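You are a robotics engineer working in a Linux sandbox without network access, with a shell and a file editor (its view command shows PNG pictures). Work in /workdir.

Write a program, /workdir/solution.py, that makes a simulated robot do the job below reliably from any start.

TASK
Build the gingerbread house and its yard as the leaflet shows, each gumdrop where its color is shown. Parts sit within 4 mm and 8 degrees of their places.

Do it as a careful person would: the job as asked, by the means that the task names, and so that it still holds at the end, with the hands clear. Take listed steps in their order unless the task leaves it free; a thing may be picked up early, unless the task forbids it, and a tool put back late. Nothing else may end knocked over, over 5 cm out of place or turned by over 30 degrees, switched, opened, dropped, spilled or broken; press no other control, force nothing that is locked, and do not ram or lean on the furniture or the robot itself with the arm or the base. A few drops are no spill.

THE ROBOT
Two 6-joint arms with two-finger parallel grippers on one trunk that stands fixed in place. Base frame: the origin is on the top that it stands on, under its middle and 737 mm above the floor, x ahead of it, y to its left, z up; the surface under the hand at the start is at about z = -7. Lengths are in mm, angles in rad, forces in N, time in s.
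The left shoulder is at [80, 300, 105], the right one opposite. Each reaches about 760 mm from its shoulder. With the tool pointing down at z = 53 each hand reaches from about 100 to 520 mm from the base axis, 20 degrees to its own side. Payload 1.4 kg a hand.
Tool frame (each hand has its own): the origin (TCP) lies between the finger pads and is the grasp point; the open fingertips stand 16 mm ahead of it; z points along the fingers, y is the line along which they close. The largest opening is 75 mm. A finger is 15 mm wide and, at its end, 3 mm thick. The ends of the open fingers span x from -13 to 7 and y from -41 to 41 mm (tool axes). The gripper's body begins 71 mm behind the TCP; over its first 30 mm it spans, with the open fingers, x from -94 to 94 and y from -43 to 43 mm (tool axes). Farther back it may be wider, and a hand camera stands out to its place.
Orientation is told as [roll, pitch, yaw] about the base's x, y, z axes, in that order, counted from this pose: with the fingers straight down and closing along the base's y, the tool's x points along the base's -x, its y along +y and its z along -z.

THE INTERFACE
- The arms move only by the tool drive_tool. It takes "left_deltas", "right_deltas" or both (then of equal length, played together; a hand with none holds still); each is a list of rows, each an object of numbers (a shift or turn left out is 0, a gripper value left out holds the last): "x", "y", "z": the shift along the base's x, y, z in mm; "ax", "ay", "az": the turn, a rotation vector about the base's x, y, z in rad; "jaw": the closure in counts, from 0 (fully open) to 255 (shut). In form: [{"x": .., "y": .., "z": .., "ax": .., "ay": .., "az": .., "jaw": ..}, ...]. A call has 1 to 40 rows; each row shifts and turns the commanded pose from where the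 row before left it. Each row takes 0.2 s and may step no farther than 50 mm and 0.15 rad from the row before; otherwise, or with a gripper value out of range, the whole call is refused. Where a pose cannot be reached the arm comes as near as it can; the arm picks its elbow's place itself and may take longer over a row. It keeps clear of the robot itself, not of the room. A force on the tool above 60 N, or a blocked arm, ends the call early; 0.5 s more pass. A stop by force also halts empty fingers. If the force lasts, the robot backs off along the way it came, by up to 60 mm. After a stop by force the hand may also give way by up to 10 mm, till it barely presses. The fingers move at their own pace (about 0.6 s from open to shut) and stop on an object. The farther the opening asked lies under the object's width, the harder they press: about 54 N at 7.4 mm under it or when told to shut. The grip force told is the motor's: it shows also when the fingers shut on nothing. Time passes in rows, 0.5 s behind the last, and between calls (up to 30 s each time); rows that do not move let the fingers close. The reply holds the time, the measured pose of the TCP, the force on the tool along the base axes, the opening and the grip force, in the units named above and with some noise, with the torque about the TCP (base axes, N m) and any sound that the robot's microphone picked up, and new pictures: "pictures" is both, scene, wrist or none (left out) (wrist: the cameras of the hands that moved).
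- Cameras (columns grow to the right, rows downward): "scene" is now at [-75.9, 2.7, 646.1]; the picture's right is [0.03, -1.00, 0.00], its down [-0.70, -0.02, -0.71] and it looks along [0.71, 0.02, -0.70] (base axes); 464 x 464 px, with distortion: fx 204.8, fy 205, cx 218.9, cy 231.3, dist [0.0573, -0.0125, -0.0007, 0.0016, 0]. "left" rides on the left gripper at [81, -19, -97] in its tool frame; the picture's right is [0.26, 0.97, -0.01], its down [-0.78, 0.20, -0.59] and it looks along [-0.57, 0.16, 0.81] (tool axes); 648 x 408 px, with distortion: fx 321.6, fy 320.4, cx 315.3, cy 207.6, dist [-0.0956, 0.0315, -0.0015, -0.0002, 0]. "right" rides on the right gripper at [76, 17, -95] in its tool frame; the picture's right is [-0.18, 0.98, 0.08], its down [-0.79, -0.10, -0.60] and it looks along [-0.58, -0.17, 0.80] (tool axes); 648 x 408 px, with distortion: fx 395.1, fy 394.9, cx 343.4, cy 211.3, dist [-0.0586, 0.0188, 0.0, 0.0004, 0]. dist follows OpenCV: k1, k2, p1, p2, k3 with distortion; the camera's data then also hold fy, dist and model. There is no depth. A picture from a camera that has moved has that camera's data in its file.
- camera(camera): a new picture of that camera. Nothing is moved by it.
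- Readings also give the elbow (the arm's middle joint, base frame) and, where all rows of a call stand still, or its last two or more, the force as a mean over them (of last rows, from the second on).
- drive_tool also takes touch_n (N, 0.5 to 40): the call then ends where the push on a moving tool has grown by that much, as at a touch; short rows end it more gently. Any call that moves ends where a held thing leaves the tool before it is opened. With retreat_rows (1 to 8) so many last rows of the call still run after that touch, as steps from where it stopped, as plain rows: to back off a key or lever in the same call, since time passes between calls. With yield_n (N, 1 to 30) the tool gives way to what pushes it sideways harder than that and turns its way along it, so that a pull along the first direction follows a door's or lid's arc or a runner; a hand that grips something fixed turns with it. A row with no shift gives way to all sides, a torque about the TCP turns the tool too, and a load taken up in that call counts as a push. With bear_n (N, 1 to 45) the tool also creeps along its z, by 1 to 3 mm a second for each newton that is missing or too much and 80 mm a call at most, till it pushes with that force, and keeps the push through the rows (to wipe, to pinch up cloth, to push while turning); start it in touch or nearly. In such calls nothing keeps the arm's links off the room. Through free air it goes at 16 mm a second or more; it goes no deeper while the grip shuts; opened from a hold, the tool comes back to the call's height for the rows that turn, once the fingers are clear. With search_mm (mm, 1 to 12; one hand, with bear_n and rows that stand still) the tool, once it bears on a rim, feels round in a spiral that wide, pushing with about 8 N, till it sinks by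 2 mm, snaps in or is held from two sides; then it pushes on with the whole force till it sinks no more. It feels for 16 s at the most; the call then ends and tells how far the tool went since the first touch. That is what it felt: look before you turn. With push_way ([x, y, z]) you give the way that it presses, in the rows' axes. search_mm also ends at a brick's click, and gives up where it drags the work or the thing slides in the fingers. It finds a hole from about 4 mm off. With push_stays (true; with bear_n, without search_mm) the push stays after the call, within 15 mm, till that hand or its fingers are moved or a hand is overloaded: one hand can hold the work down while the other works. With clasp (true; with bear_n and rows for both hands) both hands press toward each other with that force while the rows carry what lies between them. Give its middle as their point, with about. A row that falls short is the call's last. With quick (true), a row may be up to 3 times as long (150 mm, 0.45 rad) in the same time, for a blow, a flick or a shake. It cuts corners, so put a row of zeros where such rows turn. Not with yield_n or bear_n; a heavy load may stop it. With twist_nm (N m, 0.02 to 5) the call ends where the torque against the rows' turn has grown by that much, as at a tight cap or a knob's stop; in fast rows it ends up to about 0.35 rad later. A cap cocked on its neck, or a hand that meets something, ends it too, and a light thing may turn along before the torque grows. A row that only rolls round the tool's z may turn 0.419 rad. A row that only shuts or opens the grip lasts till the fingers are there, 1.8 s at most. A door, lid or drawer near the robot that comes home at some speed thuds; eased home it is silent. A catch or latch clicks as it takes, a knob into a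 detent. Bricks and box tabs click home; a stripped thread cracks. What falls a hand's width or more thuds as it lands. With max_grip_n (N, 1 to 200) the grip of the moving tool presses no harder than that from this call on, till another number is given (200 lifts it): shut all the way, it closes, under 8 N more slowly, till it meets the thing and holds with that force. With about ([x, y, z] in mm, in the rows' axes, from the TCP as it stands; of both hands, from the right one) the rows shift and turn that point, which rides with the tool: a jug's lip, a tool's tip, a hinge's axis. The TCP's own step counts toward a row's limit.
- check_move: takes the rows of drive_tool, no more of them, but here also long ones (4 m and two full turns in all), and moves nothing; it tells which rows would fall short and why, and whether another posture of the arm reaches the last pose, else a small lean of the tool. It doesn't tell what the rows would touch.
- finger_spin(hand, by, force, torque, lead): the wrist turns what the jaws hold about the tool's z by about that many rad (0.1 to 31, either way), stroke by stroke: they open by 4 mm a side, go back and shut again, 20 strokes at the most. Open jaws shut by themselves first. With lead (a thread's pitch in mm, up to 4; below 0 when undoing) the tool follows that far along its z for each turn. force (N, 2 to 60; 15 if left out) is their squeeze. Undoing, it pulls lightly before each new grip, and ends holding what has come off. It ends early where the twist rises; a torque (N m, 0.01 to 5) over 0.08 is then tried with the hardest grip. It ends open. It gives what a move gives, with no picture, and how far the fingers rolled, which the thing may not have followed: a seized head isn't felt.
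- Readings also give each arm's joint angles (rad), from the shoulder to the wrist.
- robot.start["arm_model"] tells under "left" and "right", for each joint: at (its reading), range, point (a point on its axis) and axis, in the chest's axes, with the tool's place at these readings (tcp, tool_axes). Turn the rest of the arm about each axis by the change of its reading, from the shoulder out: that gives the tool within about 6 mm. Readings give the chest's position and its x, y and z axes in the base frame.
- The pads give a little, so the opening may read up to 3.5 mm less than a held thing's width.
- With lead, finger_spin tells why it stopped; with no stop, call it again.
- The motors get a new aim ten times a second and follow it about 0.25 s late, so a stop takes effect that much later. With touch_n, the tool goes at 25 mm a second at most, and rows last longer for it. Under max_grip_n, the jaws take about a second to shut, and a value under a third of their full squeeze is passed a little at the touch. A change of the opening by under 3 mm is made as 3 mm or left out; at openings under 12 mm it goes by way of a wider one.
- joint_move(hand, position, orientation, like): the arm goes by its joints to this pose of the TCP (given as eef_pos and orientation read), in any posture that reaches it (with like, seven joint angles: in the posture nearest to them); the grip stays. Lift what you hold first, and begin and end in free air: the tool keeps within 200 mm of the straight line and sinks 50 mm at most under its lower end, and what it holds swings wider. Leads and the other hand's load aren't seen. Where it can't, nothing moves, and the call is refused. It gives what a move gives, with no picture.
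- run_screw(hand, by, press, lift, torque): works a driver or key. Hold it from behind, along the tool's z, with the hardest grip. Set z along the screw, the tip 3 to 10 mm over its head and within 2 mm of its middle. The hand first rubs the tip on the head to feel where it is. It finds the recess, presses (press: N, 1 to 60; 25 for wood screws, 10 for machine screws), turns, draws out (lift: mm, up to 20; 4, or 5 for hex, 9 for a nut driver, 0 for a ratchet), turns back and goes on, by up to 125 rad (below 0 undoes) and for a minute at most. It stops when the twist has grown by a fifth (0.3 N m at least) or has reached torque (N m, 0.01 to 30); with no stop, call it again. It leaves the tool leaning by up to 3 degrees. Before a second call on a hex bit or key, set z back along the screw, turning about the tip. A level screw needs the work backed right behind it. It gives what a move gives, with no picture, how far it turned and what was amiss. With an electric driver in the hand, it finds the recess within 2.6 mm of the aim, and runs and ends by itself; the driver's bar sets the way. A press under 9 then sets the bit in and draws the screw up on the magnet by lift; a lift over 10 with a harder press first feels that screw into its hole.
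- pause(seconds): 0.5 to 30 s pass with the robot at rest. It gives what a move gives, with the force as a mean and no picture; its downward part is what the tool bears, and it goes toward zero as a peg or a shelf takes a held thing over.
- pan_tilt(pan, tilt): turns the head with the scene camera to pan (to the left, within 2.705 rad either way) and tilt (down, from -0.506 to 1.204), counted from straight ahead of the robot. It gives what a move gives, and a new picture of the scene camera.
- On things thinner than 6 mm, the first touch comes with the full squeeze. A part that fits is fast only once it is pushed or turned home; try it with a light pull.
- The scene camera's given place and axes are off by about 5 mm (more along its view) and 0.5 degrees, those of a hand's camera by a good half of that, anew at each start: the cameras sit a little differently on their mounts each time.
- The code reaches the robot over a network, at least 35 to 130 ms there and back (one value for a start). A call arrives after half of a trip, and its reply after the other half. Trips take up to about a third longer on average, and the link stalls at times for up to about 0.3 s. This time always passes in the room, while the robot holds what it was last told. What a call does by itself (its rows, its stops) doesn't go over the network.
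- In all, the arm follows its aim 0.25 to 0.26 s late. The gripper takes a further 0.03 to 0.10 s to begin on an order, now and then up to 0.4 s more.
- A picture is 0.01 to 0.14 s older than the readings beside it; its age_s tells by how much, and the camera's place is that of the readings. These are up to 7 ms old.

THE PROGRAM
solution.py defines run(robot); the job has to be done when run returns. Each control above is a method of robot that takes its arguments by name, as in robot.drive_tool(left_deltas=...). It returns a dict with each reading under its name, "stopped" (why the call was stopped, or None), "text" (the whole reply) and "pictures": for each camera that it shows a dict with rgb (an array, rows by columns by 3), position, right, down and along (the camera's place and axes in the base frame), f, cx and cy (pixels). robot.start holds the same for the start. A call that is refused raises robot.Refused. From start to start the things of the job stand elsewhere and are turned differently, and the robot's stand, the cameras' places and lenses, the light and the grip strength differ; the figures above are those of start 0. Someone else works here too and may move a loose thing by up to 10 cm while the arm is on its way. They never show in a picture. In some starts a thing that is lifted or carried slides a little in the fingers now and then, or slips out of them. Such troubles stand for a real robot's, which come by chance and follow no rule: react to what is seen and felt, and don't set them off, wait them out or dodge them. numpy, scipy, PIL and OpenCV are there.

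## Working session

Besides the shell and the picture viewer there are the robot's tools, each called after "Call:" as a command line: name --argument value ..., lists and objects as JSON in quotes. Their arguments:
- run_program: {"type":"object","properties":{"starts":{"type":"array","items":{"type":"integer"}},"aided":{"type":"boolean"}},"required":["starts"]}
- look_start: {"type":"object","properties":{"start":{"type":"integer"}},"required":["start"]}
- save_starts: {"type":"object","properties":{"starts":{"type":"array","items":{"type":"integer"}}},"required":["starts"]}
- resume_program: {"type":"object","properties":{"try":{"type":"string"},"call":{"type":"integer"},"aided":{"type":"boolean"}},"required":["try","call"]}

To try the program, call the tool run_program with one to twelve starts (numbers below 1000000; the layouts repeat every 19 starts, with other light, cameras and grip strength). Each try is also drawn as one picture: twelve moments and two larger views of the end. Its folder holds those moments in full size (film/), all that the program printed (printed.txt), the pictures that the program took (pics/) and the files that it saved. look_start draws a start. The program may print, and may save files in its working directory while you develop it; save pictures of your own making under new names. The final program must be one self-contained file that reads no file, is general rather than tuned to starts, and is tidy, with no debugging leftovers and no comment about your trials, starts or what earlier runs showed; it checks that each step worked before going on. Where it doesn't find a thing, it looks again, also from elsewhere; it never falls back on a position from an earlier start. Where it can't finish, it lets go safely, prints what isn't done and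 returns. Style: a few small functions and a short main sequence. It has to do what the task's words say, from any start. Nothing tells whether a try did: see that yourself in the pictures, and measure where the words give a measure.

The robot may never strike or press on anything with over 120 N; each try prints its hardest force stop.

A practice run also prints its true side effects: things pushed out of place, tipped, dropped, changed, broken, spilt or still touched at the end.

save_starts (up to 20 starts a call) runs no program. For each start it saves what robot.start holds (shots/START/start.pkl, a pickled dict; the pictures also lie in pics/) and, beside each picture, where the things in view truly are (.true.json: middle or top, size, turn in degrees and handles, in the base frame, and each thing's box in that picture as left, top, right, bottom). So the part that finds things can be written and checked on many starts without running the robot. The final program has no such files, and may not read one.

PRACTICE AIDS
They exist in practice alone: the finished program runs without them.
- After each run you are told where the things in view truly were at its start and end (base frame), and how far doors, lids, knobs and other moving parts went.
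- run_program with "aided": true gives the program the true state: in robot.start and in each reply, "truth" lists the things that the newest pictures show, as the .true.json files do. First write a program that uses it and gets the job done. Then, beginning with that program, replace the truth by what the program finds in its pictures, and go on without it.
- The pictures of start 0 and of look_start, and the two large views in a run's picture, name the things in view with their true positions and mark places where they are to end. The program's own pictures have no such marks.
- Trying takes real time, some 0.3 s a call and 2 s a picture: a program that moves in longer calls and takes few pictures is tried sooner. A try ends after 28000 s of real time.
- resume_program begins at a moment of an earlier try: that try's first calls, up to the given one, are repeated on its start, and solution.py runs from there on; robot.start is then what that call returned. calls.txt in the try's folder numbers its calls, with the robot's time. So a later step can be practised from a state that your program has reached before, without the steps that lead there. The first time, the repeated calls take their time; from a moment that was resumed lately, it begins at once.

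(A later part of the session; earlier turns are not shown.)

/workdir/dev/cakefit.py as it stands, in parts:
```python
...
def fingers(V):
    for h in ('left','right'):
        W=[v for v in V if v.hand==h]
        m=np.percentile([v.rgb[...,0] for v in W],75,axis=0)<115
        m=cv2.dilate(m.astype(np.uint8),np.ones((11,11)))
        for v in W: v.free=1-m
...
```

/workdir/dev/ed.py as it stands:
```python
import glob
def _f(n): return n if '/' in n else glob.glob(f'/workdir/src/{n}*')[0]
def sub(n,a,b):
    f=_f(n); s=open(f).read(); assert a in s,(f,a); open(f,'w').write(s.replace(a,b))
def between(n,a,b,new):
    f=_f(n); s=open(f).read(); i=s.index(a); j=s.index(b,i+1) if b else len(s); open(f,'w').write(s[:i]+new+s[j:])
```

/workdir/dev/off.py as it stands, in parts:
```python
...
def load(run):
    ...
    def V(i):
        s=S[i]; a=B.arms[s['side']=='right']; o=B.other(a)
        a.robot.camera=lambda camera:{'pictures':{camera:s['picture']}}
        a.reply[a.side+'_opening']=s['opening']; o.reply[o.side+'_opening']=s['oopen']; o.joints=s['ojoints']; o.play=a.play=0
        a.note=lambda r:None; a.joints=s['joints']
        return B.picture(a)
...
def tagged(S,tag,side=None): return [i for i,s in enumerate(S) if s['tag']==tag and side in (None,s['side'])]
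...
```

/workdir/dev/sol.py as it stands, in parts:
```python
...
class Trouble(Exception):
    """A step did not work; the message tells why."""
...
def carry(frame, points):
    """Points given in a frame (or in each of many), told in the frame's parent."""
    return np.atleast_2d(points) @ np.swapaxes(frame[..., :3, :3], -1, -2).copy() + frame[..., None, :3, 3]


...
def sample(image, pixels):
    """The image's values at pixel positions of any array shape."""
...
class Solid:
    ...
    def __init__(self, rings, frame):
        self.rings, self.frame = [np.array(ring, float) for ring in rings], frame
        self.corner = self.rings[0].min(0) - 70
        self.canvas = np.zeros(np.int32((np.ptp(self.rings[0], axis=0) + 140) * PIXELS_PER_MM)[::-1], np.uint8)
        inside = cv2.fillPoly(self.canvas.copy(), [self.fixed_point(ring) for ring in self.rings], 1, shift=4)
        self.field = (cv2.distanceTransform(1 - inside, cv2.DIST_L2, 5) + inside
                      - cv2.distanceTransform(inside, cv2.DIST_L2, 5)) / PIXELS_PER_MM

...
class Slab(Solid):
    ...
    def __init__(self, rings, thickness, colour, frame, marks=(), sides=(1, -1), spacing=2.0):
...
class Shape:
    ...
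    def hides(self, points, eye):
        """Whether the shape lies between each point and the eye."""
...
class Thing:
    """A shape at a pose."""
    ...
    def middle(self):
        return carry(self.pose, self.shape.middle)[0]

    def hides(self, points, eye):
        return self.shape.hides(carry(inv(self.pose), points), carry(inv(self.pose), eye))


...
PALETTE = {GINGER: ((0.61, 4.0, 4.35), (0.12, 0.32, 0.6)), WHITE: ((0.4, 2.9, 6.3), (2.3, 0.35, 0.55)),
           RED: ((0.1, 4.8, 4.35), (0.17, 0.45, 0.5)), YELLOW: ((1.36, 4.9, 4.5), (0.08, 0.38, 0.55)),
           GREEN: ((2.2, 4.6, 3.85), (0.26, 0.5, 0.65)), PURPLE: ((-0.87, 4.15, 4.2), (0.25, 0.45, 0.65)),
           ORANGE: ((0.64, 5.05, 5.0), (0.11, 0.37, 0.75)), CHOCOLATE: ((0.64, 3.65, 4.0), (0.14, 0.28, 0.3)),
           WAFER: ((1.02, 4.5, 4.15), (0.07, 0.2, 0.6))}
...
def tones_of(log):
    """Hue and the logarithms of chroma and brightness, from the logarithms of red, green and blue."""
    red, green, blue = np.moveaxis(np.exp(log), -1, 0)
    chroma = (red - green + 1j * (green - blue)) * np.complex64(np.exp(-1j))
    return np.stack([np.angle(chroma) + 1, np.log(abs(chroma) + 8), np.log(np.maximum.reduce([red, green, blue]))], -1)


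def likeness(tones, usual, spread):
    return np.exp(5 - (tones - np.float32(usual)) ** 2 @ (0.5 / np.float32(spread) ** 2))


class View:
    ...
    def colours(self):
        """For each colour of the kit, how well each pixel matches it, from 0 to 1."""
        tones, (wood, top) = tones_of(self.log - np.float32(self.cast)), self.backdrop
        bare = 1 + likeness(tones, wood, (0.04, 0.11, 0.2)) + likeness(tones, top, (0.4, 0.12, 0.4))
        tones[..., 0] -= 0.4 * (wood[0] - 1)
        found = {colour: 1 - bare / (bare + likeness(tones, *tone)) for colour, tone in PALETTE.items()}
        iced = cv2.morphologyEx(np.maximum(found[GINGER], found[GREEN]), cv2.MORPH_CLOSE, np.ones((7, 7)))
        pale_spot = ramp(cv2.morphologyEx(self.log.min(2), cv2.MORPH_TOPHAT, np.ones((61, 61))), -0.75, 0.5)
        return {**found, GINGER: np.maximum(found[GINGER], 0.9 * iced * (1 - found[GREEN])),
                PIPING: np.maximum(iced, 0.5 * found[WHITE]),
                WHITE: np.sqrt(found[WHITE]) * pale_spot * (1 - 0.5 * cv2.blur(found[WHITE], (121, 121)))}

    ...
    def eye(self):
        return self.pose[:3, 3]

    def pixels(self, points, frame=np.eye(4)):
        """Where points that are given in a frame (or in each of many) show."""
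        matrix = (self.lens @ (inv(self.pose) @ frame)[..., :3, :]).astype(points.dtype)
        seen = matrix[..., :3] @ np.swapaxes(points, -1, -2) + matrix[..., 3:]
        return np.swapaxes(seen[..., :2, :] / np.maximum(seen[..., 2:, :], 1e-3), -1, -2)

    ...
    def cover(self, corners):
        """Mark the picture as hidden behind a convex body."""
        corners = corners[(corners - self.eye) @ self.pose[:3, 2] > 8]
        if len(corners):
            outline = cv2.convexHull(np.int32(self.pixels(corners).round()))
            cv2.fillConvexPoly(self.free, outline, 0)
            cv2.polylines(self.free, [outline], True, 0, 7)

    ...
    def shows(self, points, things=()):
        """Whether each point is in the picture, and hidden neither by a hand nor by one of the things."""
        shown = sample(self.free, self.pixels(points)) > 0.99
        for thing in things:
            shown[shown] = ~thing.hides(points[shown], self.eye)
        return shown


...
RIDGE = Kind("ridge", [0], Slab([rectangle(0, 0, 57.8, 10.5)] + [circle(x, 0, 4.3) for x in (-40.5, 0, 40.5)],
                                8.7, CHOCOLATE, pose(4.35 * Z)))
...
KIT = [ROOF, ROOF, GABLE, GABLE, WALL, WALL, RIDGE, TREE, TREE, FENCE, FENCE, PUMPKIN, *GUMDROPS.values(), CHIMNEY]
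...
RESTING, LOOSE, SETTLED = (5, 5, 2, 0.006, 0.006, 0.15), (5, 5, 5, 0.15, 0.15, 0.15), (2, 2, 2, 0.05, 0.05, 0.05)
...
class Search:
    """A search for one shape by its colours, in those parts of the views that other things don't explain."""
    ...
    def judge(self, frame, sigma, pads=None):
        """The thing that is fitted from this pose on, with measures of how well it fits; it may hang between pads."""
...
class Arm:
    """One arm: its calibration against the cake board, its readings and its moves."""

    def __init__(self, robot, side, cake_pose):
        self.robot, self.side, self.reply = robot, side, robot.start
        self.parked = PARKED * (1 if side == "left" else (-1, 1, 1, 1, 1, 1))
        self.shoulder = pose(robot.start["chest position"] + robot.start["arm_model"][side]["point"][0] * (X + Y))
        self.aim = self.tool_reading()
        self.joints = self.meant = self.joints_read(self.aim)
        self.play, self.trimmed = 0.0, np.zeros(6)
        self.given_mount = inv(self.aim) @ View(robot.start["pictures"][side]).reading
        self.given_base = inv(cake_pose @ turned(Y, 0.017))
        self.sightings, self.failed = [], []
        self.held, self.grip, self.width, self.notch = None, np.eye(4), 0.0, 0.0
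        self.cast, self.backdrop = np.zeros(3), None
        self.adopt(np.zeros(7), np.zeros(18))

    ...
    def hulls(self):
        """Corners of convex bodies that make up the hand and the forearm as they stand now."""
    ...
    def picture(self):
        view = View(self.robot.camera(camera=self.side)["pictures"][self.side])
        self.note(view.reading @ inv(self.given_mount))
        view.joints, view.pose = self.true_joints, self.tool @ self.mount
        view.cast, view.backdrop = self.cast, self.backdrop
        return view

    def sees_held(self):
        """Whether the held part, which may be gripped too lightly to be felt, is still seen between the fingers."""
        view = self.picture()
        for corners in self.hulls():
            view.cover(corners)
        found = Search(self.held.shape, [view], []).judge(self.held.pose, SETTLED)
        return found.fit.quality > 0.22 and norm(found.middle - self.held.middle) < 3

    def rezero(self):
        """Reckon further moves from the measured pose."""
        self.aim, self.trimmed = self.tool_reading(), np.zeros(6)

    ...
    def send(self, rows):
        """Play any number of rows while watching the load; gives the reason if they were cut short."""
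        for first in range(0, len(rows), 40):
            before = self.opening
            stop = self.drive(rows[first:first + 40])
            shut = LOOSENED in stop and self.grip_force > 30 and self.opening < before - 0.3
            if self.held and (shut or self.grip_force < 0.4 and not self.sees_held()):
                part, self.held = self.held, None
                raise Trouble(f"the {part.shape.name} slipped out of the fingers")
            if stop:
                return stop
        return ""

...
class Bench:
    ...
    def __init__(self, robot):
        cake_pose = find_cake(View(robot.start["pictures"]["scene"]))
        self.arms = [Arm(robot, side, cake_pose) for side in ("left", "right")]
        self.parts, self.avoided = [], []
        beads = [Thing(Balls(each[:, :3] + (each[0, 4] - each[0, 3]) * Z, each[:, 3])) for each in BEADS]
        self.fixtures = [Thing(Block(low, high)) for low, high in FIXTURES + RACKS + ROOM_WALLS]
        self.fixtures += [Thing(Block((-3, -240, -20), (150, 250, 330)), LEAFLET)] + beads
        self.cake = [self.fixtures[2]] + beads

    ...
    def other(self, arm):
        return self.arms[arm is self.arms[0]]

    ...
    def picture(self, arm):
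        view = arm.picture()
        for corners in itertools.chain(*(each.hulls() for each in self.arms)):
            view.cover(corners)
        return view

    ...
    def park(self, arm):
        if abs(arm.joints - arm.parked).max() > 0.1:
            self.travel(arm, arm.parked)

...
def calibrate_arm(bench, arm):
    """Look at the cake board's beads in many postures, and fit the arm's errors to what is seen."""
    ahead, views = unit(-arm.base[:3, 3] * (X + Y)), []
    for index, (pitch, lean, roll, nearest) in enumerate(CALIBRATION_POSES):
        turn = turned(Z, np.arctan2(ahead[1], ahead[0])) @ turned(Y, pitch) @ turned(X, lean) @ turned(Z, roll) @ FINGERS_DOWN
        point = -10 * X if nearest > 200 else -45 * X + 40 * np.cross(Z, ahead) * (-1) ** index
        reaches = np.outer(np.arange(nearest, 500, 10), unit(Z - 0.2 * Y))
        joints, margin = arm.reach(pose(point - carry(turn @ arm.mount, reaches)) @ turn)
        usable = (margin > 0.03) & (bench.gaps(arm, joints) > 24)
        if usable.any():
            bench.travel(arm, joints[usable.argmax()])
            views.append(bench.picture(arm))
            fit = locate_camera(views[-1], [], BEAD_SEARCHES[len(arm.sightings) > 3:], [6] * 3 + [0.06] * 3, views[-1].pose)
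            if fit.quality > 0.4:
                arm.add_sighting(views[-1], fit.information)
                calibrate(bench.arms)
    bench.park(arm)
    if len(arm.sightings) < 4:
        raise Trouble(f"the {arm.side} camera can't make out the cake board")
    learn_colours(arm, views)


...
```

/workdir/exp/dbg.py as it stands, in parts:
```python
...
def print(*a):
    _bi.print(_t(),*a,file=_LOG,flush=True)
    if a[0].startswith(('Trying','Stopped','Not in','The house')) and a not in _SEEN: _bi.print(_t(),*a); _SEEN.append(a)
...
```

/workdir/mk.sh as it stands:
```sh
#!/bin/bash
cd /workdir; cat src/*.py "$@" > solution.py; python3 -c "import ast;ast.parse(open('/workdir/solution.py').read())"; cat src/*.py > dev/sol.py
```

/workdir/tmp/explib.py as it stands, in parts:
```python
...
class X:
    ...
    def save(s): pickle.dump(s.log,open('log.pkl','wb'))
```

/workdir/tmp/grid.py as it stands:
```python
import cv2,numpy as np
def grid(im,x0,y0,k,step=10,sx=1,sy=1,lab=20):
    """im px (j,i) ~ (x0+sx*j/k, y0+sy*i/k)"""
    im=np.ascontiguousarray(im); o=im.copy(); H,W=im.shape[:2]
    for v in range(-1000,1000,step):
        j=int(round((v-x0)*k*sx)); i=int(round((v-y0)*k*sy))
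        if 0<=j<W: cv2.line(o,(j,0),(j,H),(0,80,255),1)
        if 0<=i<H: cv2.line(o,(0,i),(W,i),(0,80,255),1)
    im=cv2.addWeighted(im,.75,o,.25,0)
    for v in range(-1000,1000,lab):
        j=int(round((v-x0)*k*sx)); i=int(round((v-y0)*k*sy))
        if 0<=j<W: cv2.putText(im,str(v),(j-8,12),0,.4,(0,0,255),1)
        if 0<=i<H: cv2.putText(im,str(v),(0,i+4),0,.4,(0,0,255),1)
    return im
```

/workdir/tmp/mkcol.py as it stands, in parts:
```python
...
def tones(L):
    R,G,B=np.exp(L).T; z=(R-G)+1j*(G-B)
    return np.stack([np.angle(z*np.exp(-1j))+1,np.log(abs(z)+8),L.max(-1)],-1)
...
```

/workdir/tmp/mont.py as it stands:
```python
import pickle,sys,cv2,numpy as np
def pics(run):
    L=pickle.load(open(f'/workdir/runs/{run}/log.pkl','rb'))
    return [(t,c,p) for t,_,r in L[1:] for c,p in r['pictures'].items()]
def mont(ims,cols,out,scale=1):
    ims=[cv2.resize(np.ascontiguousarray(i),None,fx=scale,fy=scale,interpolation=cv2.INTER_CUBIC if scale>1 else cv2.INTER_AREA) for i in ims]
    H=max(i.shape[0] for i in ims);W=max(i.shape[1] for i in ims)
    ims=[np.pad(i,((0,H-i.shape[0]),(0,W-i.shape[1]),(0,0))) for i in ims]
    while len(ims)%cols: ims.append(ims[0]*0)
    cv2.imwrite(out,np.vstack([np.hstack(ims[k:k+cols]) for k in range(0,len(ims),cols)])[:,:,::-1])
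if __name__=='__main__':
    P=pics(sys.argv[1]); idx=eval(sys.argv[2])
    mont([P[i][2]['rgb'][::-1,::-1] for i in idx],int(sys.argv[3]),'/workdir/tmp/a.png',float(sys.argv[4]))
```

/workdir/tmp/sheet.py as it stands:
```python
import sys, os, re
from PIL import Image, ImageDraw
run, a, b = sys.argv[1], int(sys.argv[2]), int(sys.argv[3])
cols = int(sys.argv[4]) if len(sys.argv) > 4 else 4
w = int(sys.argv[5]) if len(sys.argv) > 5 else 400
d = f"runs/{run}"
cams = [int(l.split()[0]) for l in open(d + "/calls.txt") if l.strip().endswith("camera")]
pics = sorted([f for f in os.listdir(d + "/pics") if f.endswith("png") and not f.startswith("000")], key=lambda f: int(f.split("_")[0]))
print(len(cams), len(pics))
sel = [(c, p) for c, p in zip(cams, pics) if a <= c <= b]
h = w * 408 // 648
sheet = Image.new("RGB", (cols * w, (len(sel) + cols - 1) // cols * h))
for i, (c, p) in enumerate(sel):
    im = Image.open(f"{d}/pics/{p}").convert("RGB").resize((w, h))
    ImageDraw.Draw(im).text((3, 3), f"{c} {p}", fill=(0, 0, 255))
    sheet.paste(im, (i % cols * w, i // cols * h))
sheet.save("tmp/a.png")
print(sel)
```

```bash
cd /workdir && PYTHONPATH=dev python3 - <<'EOF'
from ed import *
sub('50', '''    def __init__(self, robot, side, cake_pose):
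        self.robot, self.side, self.reply = robot, side, robot.start
''', '''    def __init__(self, robot, side, cake_pose, other_parts):
        self.robot, self.side, self.reply, self.other_parts = robot, side, robot.start, other_parts
''')
sub('50', '''        self.held, self.grip, self.width, self.notch = None, np.eye(4), 0.0, 0.0
''', '''        self.held, self.lost, self.grip, self.width, self.notch = None, None, np.eye(4), 0.0, 0.0
''')
sub('50', '''    def sees_held(self):
        """Whether the held part, which may be gripped too lightly to be felt, is still seen between the fingers."""
        view = self.picture()
        for corners in self.hulls():
            view.cover(corners)
        found = Search(self.held.shape, [view], []).judge(self.held.pose, SETTLED)
        return found.fit.quality > 0.22 and norm(found.middle - self.held.middle) < 3
''', '''    def may_hold(self, part):
        """Whether a part, which may be gripped too lightly to be felt, is seen between the fingers or is hidden there."""
        view = self.picture()
        for corners in self.hulls():
            view.cover(corners)
        held, others = Thing(part.shape, self.tool @ self.grip), self.other_parts(part)
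        found = Search(part.shape, [view], others).judge(held.pose, SETTLED)
        return (found.fit.quality > 0.22 and norm(found.middle - held.middle) < 3
                or any(other.hides(held.middle[None], view.eye)[0] for other in others))

    def check_loss(self):
        """Look again, in free air, for a part that seemed to have slipped out; it may be between the fingers after all."""
        part, self.lost = self.lost, None
        if part and self.opening > self.width - 5 and self.may_hold(part):
            self.held, part.pose = part, self.tool @ self.grip
''')
sub('50', '''            if self.held and (shut or self.grip_force < 0.4 and not self.sees_held()):
                part, self.held = self.held, None
                raise Trouble(f"the {part.shape.name} slipped out of the fingers")
''', '''            if self.held and (shut or self.grip_force < 0.4 and not self.may_hold(self.held)):
                self.lost, self.held = self.held, None
                raise Trouble(f"the {self.lost.shape.name} slipped out of the fingers")
''')
sub('60', '''Arm(robot, side, cake_pose) for''', '''Arm(robot, side, cake_pose, self.others) for''')
sub('90', '''            bench.park(arm)
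            arm.rezero()
''', '''            bench.park(arm)
            arm.rezero()
            arm.check_loss()
''')
EOF
grep -n "sees_held\|Arm(" src/*.py exp/*.py dev/off.py; python3 tmp/sheet.py 063_start404 432 700 9 213 | head -1;  sed -n 430,715p runs/063_start404/calls.txt | awk '{printf "%s", substr($4,1,1)}'
```

```text
src/60_bench.py:35:        self.arms = [Arm(robot, side, cake_pose, self.others) for side in ("left", "right")]
exp/e2.py:3:    arms=[Arm(robot,s,cp) for s in ('left','right')]
dev/off.py:10:    return [Arm(r,s,cp) for s in ('left','right')]
367 367
ccddcddcddcddcddcddcdcddcddcddcddcdcddcddcddcddcddcdcdcdcdcdcddcddcddcdcdcddcdcdcdcdcddcdcdcddcdcdcdcddcddcdcddcddcdcdcdcdcddcddcdcdcdcdcddcdcdcdcdcdcdcdcddcddcdcddcddcdcddcddcdcddcddcddcdcddcddcddcdcddcddcddcddcddcdcddcddcddcddcddcdcdcdcddcddcddcddcddcddcdcdcdcdcddddddcddddddddddddddc
```

View /workdir/tmp/a.png

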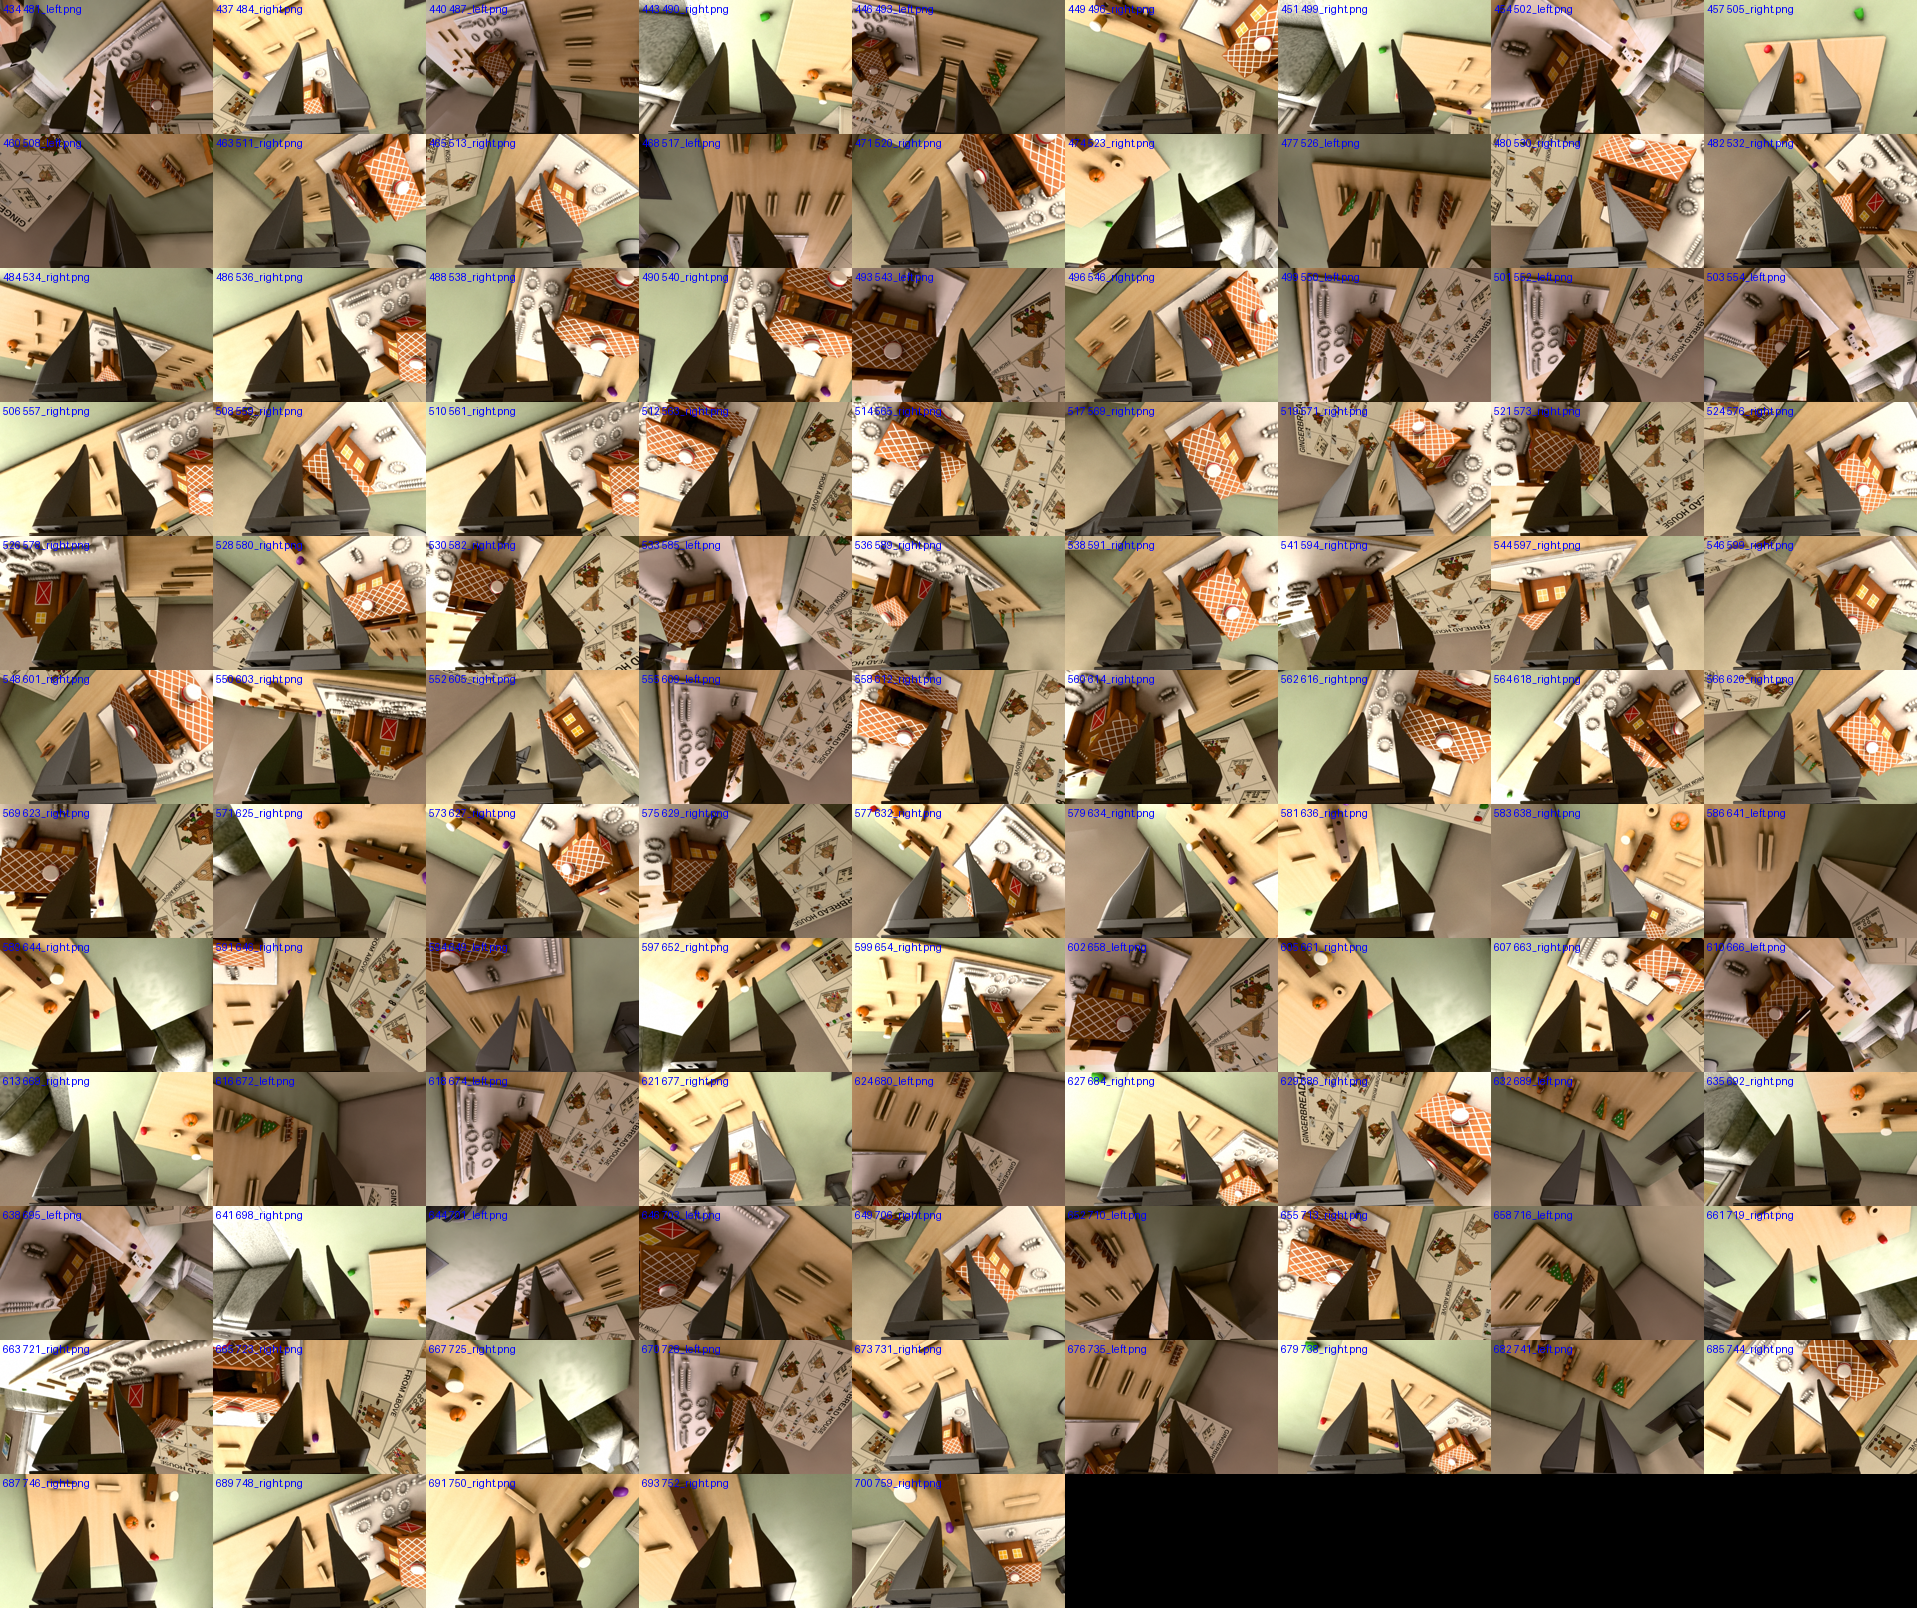

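```bash
cd /workdir && ./mk.sh && cat > tmp/t90.py <<'EOF'
import sys; sys.path.insert(0,'dev')
import numpy as np, cv2, sol
from PIL import Image
ims=[]
for f in ['625_right','634_right','636_right','750_right','752_right','652_right','496_right','677_right']:
    rgb=np.array(Image.open(f'runs/063_start404/pics/{f}.png').convert('RGB'))
    log=np.log(cv2.GaussianBlur(np.float32(rgb),(0,0),0.7)+10)
    t=sol.tones_of(log-np.float32([0.03,0.0,-0.03]))
    l=sol.likeness(t,*sol.PALETTE[sol.CHOCOLATE]); m=1-1/(1+l)
    ims.append(np.hstack([rgb, np.uint8(np.dstack([m]*3)*255)])[::2,::2])
    if f=='625_right': print(t[110:125,520:560].reshape(-1,3).mean(0), rgb[110:125,520:560].reshape(-1,3).mean(0))
    if f=='752_right': print(t[60:80,170:190].reshape(-1,3).mean(0))
    if f=='750_right': print(t[110:120,460:480].reshape(-1,3).mean(0))
Image.fromarray(np.vstack([np.hstack(ims[i:i+2]) for i in range(0,8,2)])).save('tmp/a.png')
EOF
python3 tmp/t90.py; grep -n "RIDGE" src/35_kit.py
```

```text
[0.949917  4.1014705 5.035213 ] [150.51333333 115.225       70.135     ]
[0.9909224 3.8159003 4.19678  ]
[0.9956656 3.9618425 4.7909136]
57:RIDGE = Kind("ridge", [0], Slab([rectangle(0, 0, 57.8, 10.5)] + [circle(x, 0, 4.3) for x in (-40.5, 0, 40.5)],
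66:KIT = [ROOF, ROOF, GABLE, GABLE, WALL, WALL, RIDGE, TREE, TREE, FENCE, FENCE, PUMPKIN, *GUMDROPS.values(), CHIMNEY]
```

View /workdir/tmp/a.png

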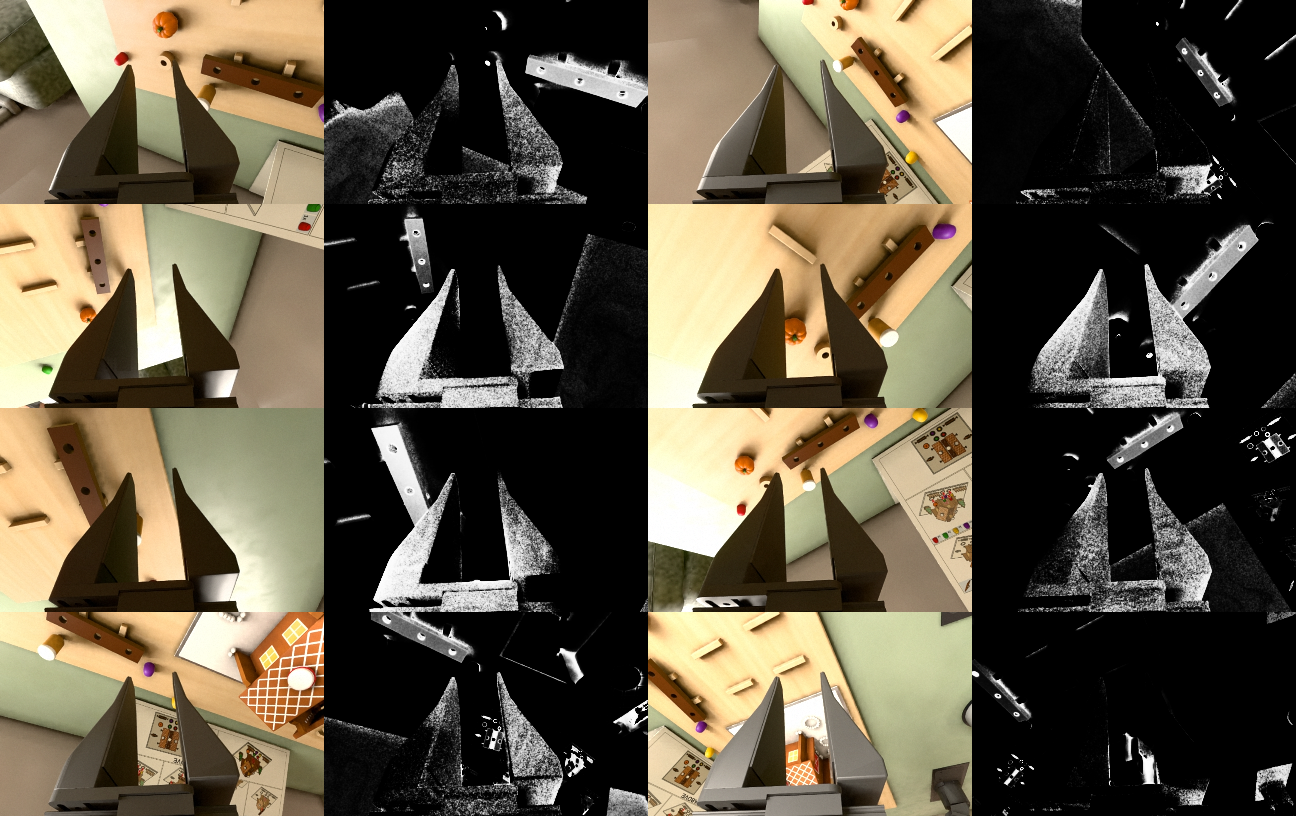

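```bash
cd /workdir && ls shots/3 shots/3/pics | head -20; python3 -c "
import json;d=json.load(open('shots/3/pics/000_right.true.json'));print(str(d)[:700])"; cat dev/off.py | head -60; ls runs/*/shots.pkl | tail -40 | tr '\n' ' '; sed -n 1,80p exp/dbg.py
```

```text
shots/3:
pics
start.pkl

shots/3/pics:
000_left.json
000_left.png
000_left.true.json
000_right.json
000_right.png
000_right.true.json
000_scene.json
000_scene.png
000_scene.true.json
{'time_s': 0.0, 'things': [{'name': 'gingerbread gable', 'centre': [369.0, 129.0, 59.0], 'size': [131.0, 6.0, 110.0], 'yaw': 74.0, 'tilt': 0, 'foot_top_z': [4.0, 114.0]}, {'name': 'gingerbread wall', 'centre': [257.0, 138.0, 36.0], 'size': [119.0, 6.0, 65.0], 'yaw': 85.0, 'tilt': 0, 'foot_top_z': [4.0, 69.0]}, {'name': 'gingerbread fence', 'centre': [407.0, 273.0, 20.0], 'size': [65.0, 6.0, 32.0], 'yaw': 86.0, 'tilt': 0, 'foot_top_z': [4.0, 35.0]}, {'name': 'gingerbread tree', 'centre': [250.0, 285.0, 39.0], 'size': [44.0, 6.0, 71.0], 'yaw': 99.0, 'tilt': 0, 'foot_top_z': [4.0, 75.0]}, {'name': 'gingerbread roof', 'centre': [219.0, -345.0, 22.0], 'size': [123.0, 56.0, 19.0], 'yaw': 84.0, 'ti
import sys,pickle,time
sys.path[:0]=['/workdir/dev','/workdir/tmp']
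import sol
from sol import *
from mont import mont
np.set_printoptions(precision=2,suppress=True,linewidth=200)
def offarms(start):
    st=pickle.load(open(f'/workdir/shots/{start}/start.pkl','rb')) if isinstance(start,int) else start
    r=SimpleNamespace(start=st); cp=find_cake(View(st['pictures']['scene']))
    return [Arm(r,s,cp) for s in ('left','right')]
def load(run):
    D=pickle.load(open(f'/workdir/runs/{run}/shots.pkl','rb')); S,st,cal=D[:3]
    B=Bench(SimpleNamespace(start=st))
    for a,(sh,own,sg) in zip(B.arms,cal):
        a.adopt(sh,own); a.sightings=sg; a.reply=dict(a.reply)
    if len(D)>3:
        B.parts=parts_of(D[4])
    B.D=D; B.fixtures += B.arms[0].stand()+B.arms[1].stand()
    def V(i):
        s=S[i]; a=B.arms[s['side']=='right']; o=B.other(a)
        a.robot.camera=lambda camera:{'pictures':{camera:s['picture']}}
        a.reply[a.side+'_opening']=s['opening']; o.reply[o.side+'_opening']=s['oopen']; o.joints=s['ojoints']; o.play=a.play=0
        a.note=lambda r:None; a.joints=s['joints']
        return B.picture(a)
    for a in B.arms: learn_colours(a,[V(i) for i in tagged(S,'cake',a.side)])
    return B,S,V
def tagged(S,tag,side=None): return [i for i,s in enumerate(S) if s['tag']==tag and side in (None,s['side'])]
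from grid import grid as G
def rect(v,F,x0,x1,y0,y1,k,z=0,step=5,lab=10,gam=.7):
    """plane x-y of frame F, y up"""
    xs=np.arange(x0,x1,1/k); ys=np.arange(y1,y0,-1/k)
    P=np.stack(np.broadcast_arrays(xs[None,:],ys[:,None],float(z)),-1)
    px=v.pixels(P.reshape(-1,3),F).reshape(P.shape[:2]+(2,))
    im=cv2.remap(v.rgb,np.float32(px),None,cv2.INTER_CUBIC)
    im=np.uint8(255*(im/255)**gam)
    return G(im,x0,y1,k,step,1,-1,lab) if step else im
UP=np.eye(4)[:,[1,2,0,3]]
NAMES={'gable':GABLE,'wall':WALL,'fence':FENCE,'tree':TREE,'roof':ROOF,'ridge':RIDGE,'chimney':CHIMNEY,'pumpkin':PUMPKIN,'red':GUMDROPS[RED],'yellow':GUMDROPS[YELLOW],'green':GUMDROPS[GREEN],'purple':GUMDROPS[PURPLE]}
def nameof(t): return next(k for k,v in NAMES.items() if v is t.shape)
def truths(S):
    T={}
    for s in S:
        for t in s['truth'] or []: T[(t['name'],tuple(t['centre']))]=t
    return list(T.values())
def draw(v,things,k=1,occl=True,col=(0,255,255)):
    im=cv2.resize(np.uint8(255*(v.rgb/255)**.7),None,fx=k,fy=k,interpolation=cv2.INTER_CUBIC)
    for t in things:
        p=carry(t.pose,t.shape.contour(carry(inv(t.pose),v.eye)[0])[0])
        p=p[v.shows(p,things if occl else [t])]
        px=np.int32((v.pixels(p)+.5)*k); im[px[:,1],px[:,0]]=col
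    return im
def base2world(B):
    a=B.arms[0]; C=inv(pose(a.shared[:3],a.shared[3:6])@a.given_base)
    bs=[inv(x.base@inv(x.shoulder)) for x in B.arms]
    return pose(np.mean([b[:3,3] for b in bs],0),Z*np.mean([np.arctan2(b[1,0],b[0,0]) for b in bs]))
def truething(t,B,dz=0):
    C=base2world(B); k=B.arms[0].per_mm
    name=next(n for n in NAMES if n in t['name'].split()); sh=NAMES[name]
    c=carry(inv(C),[t['centre']])[0]*k+dz*Z; yaw=np.radians(t['yaw'])-twist(C)[5]-(np.pi/2 if name in('gable','wall','fence','tree') else 0)
    return Thing(sh,pose(c,yaw*Z)@turned(X,np.radians(t['tilt']))@pose(-sh.middle))
runs/013_start8/shots.pkl runs/013_start9/shots.pkl runs/014_start22/shots.pkl runs/015_start39/shots.pkl runs/018_start8/shots.pkl runs/019_start39/shots.pkl runs/019_start8/shots.pkl runs/029_start45/shots.pkl runs/054_start222/shots.pkl runs/054_start301/shots.pkl runs/054_start302/shots.pkl runs/054_start303/shots.pkl runs/054_start305/shots.pkl runs/054_start307/shots.pkl runs/055_start310/shots.pkl runs/055_start311/shots.pkl runs/055_start312/shots.pkl runs/055_start313/shots.pkl runs/056_start314/shots.pkl runs/056_start315/shots.pkl runs/056_start316/shots.pkl runs/056_start317/shots.pkl runs/057_start318/shots.pkl runs/057_start319/shots.pkl runs/057_start323/shots.pkl runs/057_start325/shots.pkl runs/057_start327/shots.pkl runs/057_start328/shots.pkl runs/061_start23/shots.pkl runs/061_start318/shots.pkl runs/061_start328/shots.pkl runs/061_start331/shots.pkl runs/061_start334/shots.pkl runs/061_start339/shots.pkl runs/062_start318/shots.pkl runs/062_start331/shots.pkl runs/062_start340/shots.pkl runs/062_start341/shots.pkl runs/062_start343/shots.pkl runs/062_start344/shots.pkl 

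import pickle as _pk, time as _time, builtins as _bi, traceback as _tb
_LOG=open('log.txt','w')
def print(*a):
    _bi.print(_t(),*a,file=_LOG,flush=True)
    if a[0].startswith(('Trying','Stopped','Not in','The house')) and a not in _SEEN: _bi.print(_t(),*a); _SEEN.append(a)
_SEEN=[]
class Rec:
    def __init__(s, robot): s._r=robot; s.start=s.last=robot.start; s.Refused=robot.Refused; s.n=0; s.tr=[]
    def __getattr__(s,name):
        def f(**kw):
            s.last=r=getattr(s._r,name)(**kw); s.n+=1
            s.tr.append((name,TAG[0],{k:v for k,v in kw.items() if 'deltas' not in k},{k:v for k,v in r.items() if k not in('pictures','truth')}))
            for l in r['text'].split('\n'):
                if 'sound' in l.lower() or 'thud' in l: print('  SOUND',l[:150])
            return r
        return f
np.set_printoptions(precision=1,suppress=True,linewidth=170)
SHOTS=[]; TAG=['cake']; BENCH=None; ROBOT=None
def _t(): return f"[{ROBOT.n}]"
def fmt(s): return '('+' '.join(f'{x:.1f}' for x in s[:3])+' | '+' '.join(f'{x:.1f}' for x in np.degrees(s[3:]))+')'
def _tilt(f): return np.degrees(np.arccos(np.clip(f[2,2],-1,1)))
def _wrap(name,tag=None,after=None):
    f=globals()[name]
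    def g(*a,**k):
        old=TAG[0]
        if tag: TAG[0]=tag(*a) if callable(tag) else tag
        try: r=f(*a,**k)
        finally: TAG[0]=old
        if after: after(r,*a)
        return r
    globals()[name]=g
def _meth(cls,name,after):
    f=getattr(cls,name)
    def g(*a,**k):
        r=f(*a,**k); after(r,*a); return r
    setattr(cls,name,g)
_wrap('find_parts','survey',lambda r,b,*a:print('FOUND',len(b.parts),'pictures',len(SHOTS),b.parts[-1].shape.name,b.parts[-1].middle))
_wrap('read_leaflet','leaflet',lambda r,b:print('leaflet',r))
_wrap('inspect',lambda b,p,*a:'inspect '+p.shape.name)
_wrap('refind',None,lambda r,p,*a:print('INSPECT',p.shape.name,r.middle,'moved %.1f tilt %.0f q%.2f m%.2f'%(norm(r.middle-p.middle),_tilt(r.pose),r.fit.quality,r.match)))
_wrap('follow_cake','follow'); _wrap('cake_shift',None,lambda r,v,*a:print('cake',v.arm.side[0],'q%.2f'%r[0],fmt(r[1]),'trim',*[fmt(a.trimmed) for a in BENCH.arms])); _meth(Bench,'rebase',lambda r,b,s:print('REBASE',fmt(twist(s))))
_wrap('review','check'); _wrap('take',lambda b,p,*a:'take '+p.shape.name); _wrap('put',lambda b,a,*r:'put '+a.held.shape.name)
_wrap('plan_move',None,lambda l,b,p,g:print('  PLAN',l.arm.side,'cost %.1f'%l.cost,'to',l.end[:3,3],'hold',l.hold[:3,3],'tilts %.0f %.0f'%(180-_tilt(p.pose@l.hold),180-_tilt(l.end@l.hold))))
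def _sits(r,p,g):
    o=inv(g)@p.pose; d=p.middle-carry(g,p.shape.middle)[0]
    if norm(d)<30: print('  SITS',p.shape.name,r,d,'tilt %.1f yaw %.1f'%(_tilt(o),np.degrees(np.arctan(o[1,0]/o[0,0]))))
_wrap('sits',None,_sits)
def _b(r,s,*a):
    global BENCH
    BENCH=s
_meth(Bench,'__init__',_b)
def _p(v,arm):
    r=ROBOT.last; o=BENCH.other(arm)
    SHOTS.append(dict(tag=TAG[0],call=ROBOT.n,side=arm.side,picture=r['pictures'][arm.side],pose=v.pose,opening=arm.opening,truth=r.get('truth'),joints=v.joints,ojoints=o.true_joints,oopen=o.opening,parts=[(p.shape.name,p.pose) for p in BENCH.parts]))
    v.index=len(SHOTS)-1; v.arm=arm
_meth(Arm,'picture',_p)
_meth(Arm,'send',lambda ok,arm,*a: ok and print('  STOP',arm.side,arm.reply['stopped'],[l[:230] for l in arm.reply['text'].split('\n') if not l.startswith(('left_','right_','chest','head','time','truth')) and 'joints allow' not in l]))
_sq=Arm.squeeze
def _s(arm,w,f):
    n=ROBOT.n; r=_sq(arm,w,f); print('   grip',r,'w%.1f'%(w/arm.per_mm),*['%.1f/%.1f'%(t[3][arm.side+'_opening'],t[3][arm.side+'_grip_force']) for t in ROBOT.tr[n::2]]); return r
Arm.squeeze=_s
FITS=[]; QUIET=[0]
def _show(t,s,frame,word):
    print('  ',word,len(s.views),fmt(step_between(frame,t.pose)),f'q{t.fit.quality:.2f} m{t.match:.2f}')
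    for v in s.views: SHOTS[v.index].update(pose=v.pose,found=(t.shape.name,t.pose))
def _j(t,s,frame,*a):
    if QUIET[0]: FITS.append((t,s))
    elif TAG[0].startswith(('take','put','check')): _show(t,s,frame,'judge')
_meth(Search,'judge',_j)
_mg=refit_grip
def refit_grip(s,tool,frame,*a):
    QUIET[0]=1; r=_mg(s,tool,frame,*a); QUIET[0]=0; FITS.clear(); _show(r,s,frame,'held'); return r
_lower=lower
def lower(arm,end,*a):
    f=arm.follow; out=[]
    def g(p,**k):
        r=f(p,**k); out.append(('W' if len(p)>=8 else '')+'%.1f,%.1f,%.1f'%tuple(step_between(end,arm.held.pose)[:3])+'/%.0f'%arm.reply[arm.side+'_wrist_force'][2]); return r
    arm.follow=g
```

```bash
cd /workdir && cat > tmp/t91.py <<'EOF'
import sys; sys.path.insert(0,'dev')
from off import *
for run in sys.argv[1:]:
    try: B,S,V=load(run)
    except Exception as e: print(run,'x',e); continue
    idx=tagged(S,'inspect ridge')
    if not idx: continue
    parts=[Thing(next(k for k in KIT if k.name==n),p) for n,p in S[idx[-1]+1 if len(idx)<=4 else idx[1]]['parts']]
    ridge=next(p for p in parts if p.shape is RIDGE); sk=RIDGE.skin; top=carry(ridge.pose,sk[sk[:,5]>0.9][:150,:3])
    out=[]
    for i in [i for i in tagged(S,'survey','right') if i<idx[0]]+idx[:2]:
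        if S[i]['side']!='right': continue
        v=V(i); sh=v.shows(top,parts)
        if sh.sum()>60: out.append(np.median(tones_of(sample(v.log,v.pixels(top[sh]))-v.cast),0))
    out=np.array(out); a=B.arms[1]
    print(run,'wood',a.backdrop[0],'top',a.backdrop[1][2:],'cast',a.cast,'ridge',np.median(out,0),'sd',out.std(0),len(out),flush=True)
EOF
export OMP_NUM_THREADS=1; (timeout 200 python3 tmp/t91.py 054_start222 054_start301 054_start302 054_start303 054_start305 054_start307 055_start310 055_start311 055_start312 055_start313 056_start314 056_start315 > tmp/o1.txt 2>&1 &  timeout 200 python3 tmp/t91.py 056_start316 056_start317 057_start319 057_start323 057_start325 057_start327 057_start328 061_start23 061_start331 061_start334 061_start339 > tmp/o2.txt 2>&1; wait); cat tmp/o1.txt tmp/o2.txt
python3 - <<'EOF'
import sys; sys.path.insert(0,'dev')
import numpy as np, cv2, sol
from PIL import Image
np.set_printoptions(precision=2)
for f,(x,y),(u,v) in [('625_right',(550,175),(480,50)),('634_right',(455,125),(560,120)),('636_right',(190,80),(100,130)),('750_right',(520,110),(400,50)),('752_right',(155,125),(260,100)),('652_right',(375,60),(250,60)),('496_right',(225,65),(170,100))]:
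    rgb=np.array(Image.open(f'runs/063_start404/pics/{f}.png').convert('RGB'))
    t=sol.tones_of(np.log(cv2.GaussianBlur(np.float32(rgb),(0,0),2)+10)-np.float32([0.02,0,-0.02]))
    print(f,t[y,x],t[v,u])
EOF
```

```text
054_start222 wood [0.91 3.87 4.98] top [4.84] cast [ 0.08  0.04 -0.12] ridge [0.6  3.92 4.53] sd [0.03 0.07 0.05] 6
054_start301 wood [1.03 3.87 4.75] top [4.82] cast [ 0.07  0.03 -0.1 ] ridge [0.81 3.72 4.17] sd [0.07 0.16 0.06] 8
054_start302 wood [1.03 3.95 4.79] top [4.71] cast [ 0.08  0.02 -0.09] ridge [0.79 3.64 4.2 ] sd [0.09 0.19 0.13] 6
054_start303 wood [0.89 3.94 5.07] top [5.23] cast [ 0.04  0.03 -0.07] ridge [0.69 3.92 4.48] sd [0.39 0.4  0.24] 9
054_start305 wood [1.01 3.9  4.85] top [4.82] cast [-0.01  0.04 -0.03] ridge [0.61 3.73 4.28] sd [0.03 0.06 0.03] 5
054_start307 wood [1.1  3.9  4.87] top [4.86] cast [ 0.07  0.02 -0.09] ridge [0.78 3.88 4.42] sd [0.09 0.19 0.06] 5
057_start319 wood [0.94 3.9  4.96] top [4.88] cast [ 0.05 -0.01 -0.04] ridge [0.81 3.91 4.4 ] sd [0.08 0.13 0.08] 6
057_start323 wood [0.87 3.97 5.  ] top [4.92] cast [ 0.09 -0.03 -0.07] ridge [0.72 3.91 4.47] sd [0.02 0.05 0.05] 6
057_start325 wood [1.1  3.91 4.84] top [4.75] cast [ 0.12 -0.01 -0.11] ridge [0.76 3.9  4.3 ] sd [0.04 0.12 0.01] 4
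057_start327 wood [1.13 4.09 5.05] top [5.06] cast [ 0.1   0.03 -0.12] ridge [0.85 4.   4.46] sd [0.02 0.05 0.03] 10
057_start328 wood [0.99 3.89 4.89] top [4.85] cast [ 0.03  0.   -0.03] ridge [0.87 3.75 4.3 ] sd [0.03 0.1  0.14] 4
061_start23 wood [1.04 4.21 5.31] top [5.27] cast [ 0.  0. -0.] ridge [0.56 4.03 5.41] sd [0.38 0.16 0.09] 10
061_start331 wood [1.05 3.91 4.9 ] top [4.82] cast [ 0.01  0.04 -0.05] ridge [0.7  3.81 4.27] sd [0.09 0.11 0.08] 11
061_start334 wood [1.11 3.99 4.94] top [4.89] cast [ 0.07  0.03 -0.1 ] ridge [0.65 3.77 4.4 ] sd [0.28 0.25 0.16] 11
061_start339 wood [0.99 4.03 5.02] top [4.92] cast [ 0.09  0.   -0.09] ridge [0.61 3.88 4.62] sd [0.18 0.27 0.12] 8
625_right [0.7  4.17 4.54] [0.9  4.25 5.52]
634_right [0.76 4.24 4.66] [1.15 4.29 5.56]
636_right [0.54 3.82 4.87] [1.19 4.21 5.56]
750_right [0.73 4.24 4.6 ] [0.91 4.26 5.35]
752_right [0.62 3.97 4.55] [0.95 4.23 5.36]
652_right [0.71 4.28 4.69] [1.15 4.25 5.56]
496_right [0.7  4.3  4.72] [1.01 4.35 5.56]
```

```bash
cd /workdir && PYTHONPATH=dev python3 - <<'EOF'
from ed import *
sub('20', '''        tones[..., 0] -= 0.4 * (wood[0] - 1)
''', '''        tones[..., 0] -= 0.4 * (wood[0] - 1)
        tones[..., 1:] -= EXPO[0] * max(wood[2] - 5.05, 0)
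''')
EOF
cat src/*.py > tmp/solx.py; echo "EXPO=[0]" >> tmp/solx.py; cp tmp/solx.py dev/sol.py
cat > tmp/t92.py <<'EOF'
import sys; sys.path.insert(0,'dev')
from off import *
for run in sys.argv[1:]:
    B,S,V=load(run)
    print(run,[a.backdrop[0] for a in B.arms])
    i0=next(i for i,s in enumerate(S) if s['tag'].startswith('take'))
    parts=[Thing(next(k for k in KIT if k.name==n),p) for n,p in S[i0]['parts']]
    for e in (0,0.8):
        sol.EXPO[0]=e
        views=[V(i) for i in tagged(S,'survey')[:14]]
        out=[]
        for p in parts:
            t=Search(p.shape,views,[q for q in parts if q is not p]).judge(p.pose,RESTING)
            out.append('%s %.2f/%.2f'%(p.shape.name[:4],t.fit.quality,t.match))
        print(e,*out,flush=True)
EOF
export OMP_NUM_THREADS=1; (timeout 200 python3 tmp/t92.py 061_start23 > tmp/o1.txt 2>&1 & timeout 200 python3 tmp/t92.py 061_start318 > tmp/o2.txt 2>&1; wait); cat tmp/o1.txt; tail -4 tmp/o2.txt; python3 tmp/sheet.py 063_start401 488 735 8 240 | head -1
```

```text
061_start23 [array([0.91, 3.75, 5.17], dtype=float32), array([1.04, 4.21, 5.31], dtype=float32)]
0 roof 0.52/0.50 red  0.50/0.55 roof 0.47/0.56 gree 0.50/0.63 purp 0.51/0.59 gabl 0.44/0.72 gabl 0.44/0.56 wall 0.47/0.58 wall 0.42/0.45 ridg 0.48/0.24 tree 0.44/0.50 tree 0.41/0.47 fenc 0.49/0.76 fenc 0.46/0.64 pump 0.41/0.59 yell 0.41/0.67 chim 0.40/0.33
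0.8 roof 0.52/0.50 red  0.51/0.70 roof 0.47/0.61 gree 0.52/0.76 purp 0.52/0.74 gabl 0.44/0.68 gabl 0.44/0.51 wall 0.46/0.54 wall 0.42/0.47 ridg 0.52/0.30 tree 0.44/0.48 tree 0.41/0.45 fenc 0.46/0.72 fenc 0.45/0.60 pump 0.42/0.57 yell 0.42/0.74 chim 0.38/0.28
061_start318 [array([0.99, 3.95, 5.28], dtype=float32), array([1.24, 4.57, 5.57], dtype=float32)]
0 gabl 0.53/0.39 wall 0.48/0.26 fenc 0.52/0.54 fenc 0.50/0.48 wall 0.47/0.34 purp 0.42/0.39 roof 0.30/0.22 ridg 0.33/0.28 tree 0.44/0.25 tree 0.31/0.07 pump 0.21/0.56 yell 0.35/0.57
0.8 gabl 0.53/0.57 wall 0.51/0.38 fenc 0.51/0.41 fenc 0.49/0.32 wall 0.52/0.57 purp 0.47/0.78 roof 0.30/0.29 ridg 0.32/0.31 tree 0.44/0.28 tree 0.32/0.08 pump 0.16/0.01 yell 0.38/0.76
295 295
```

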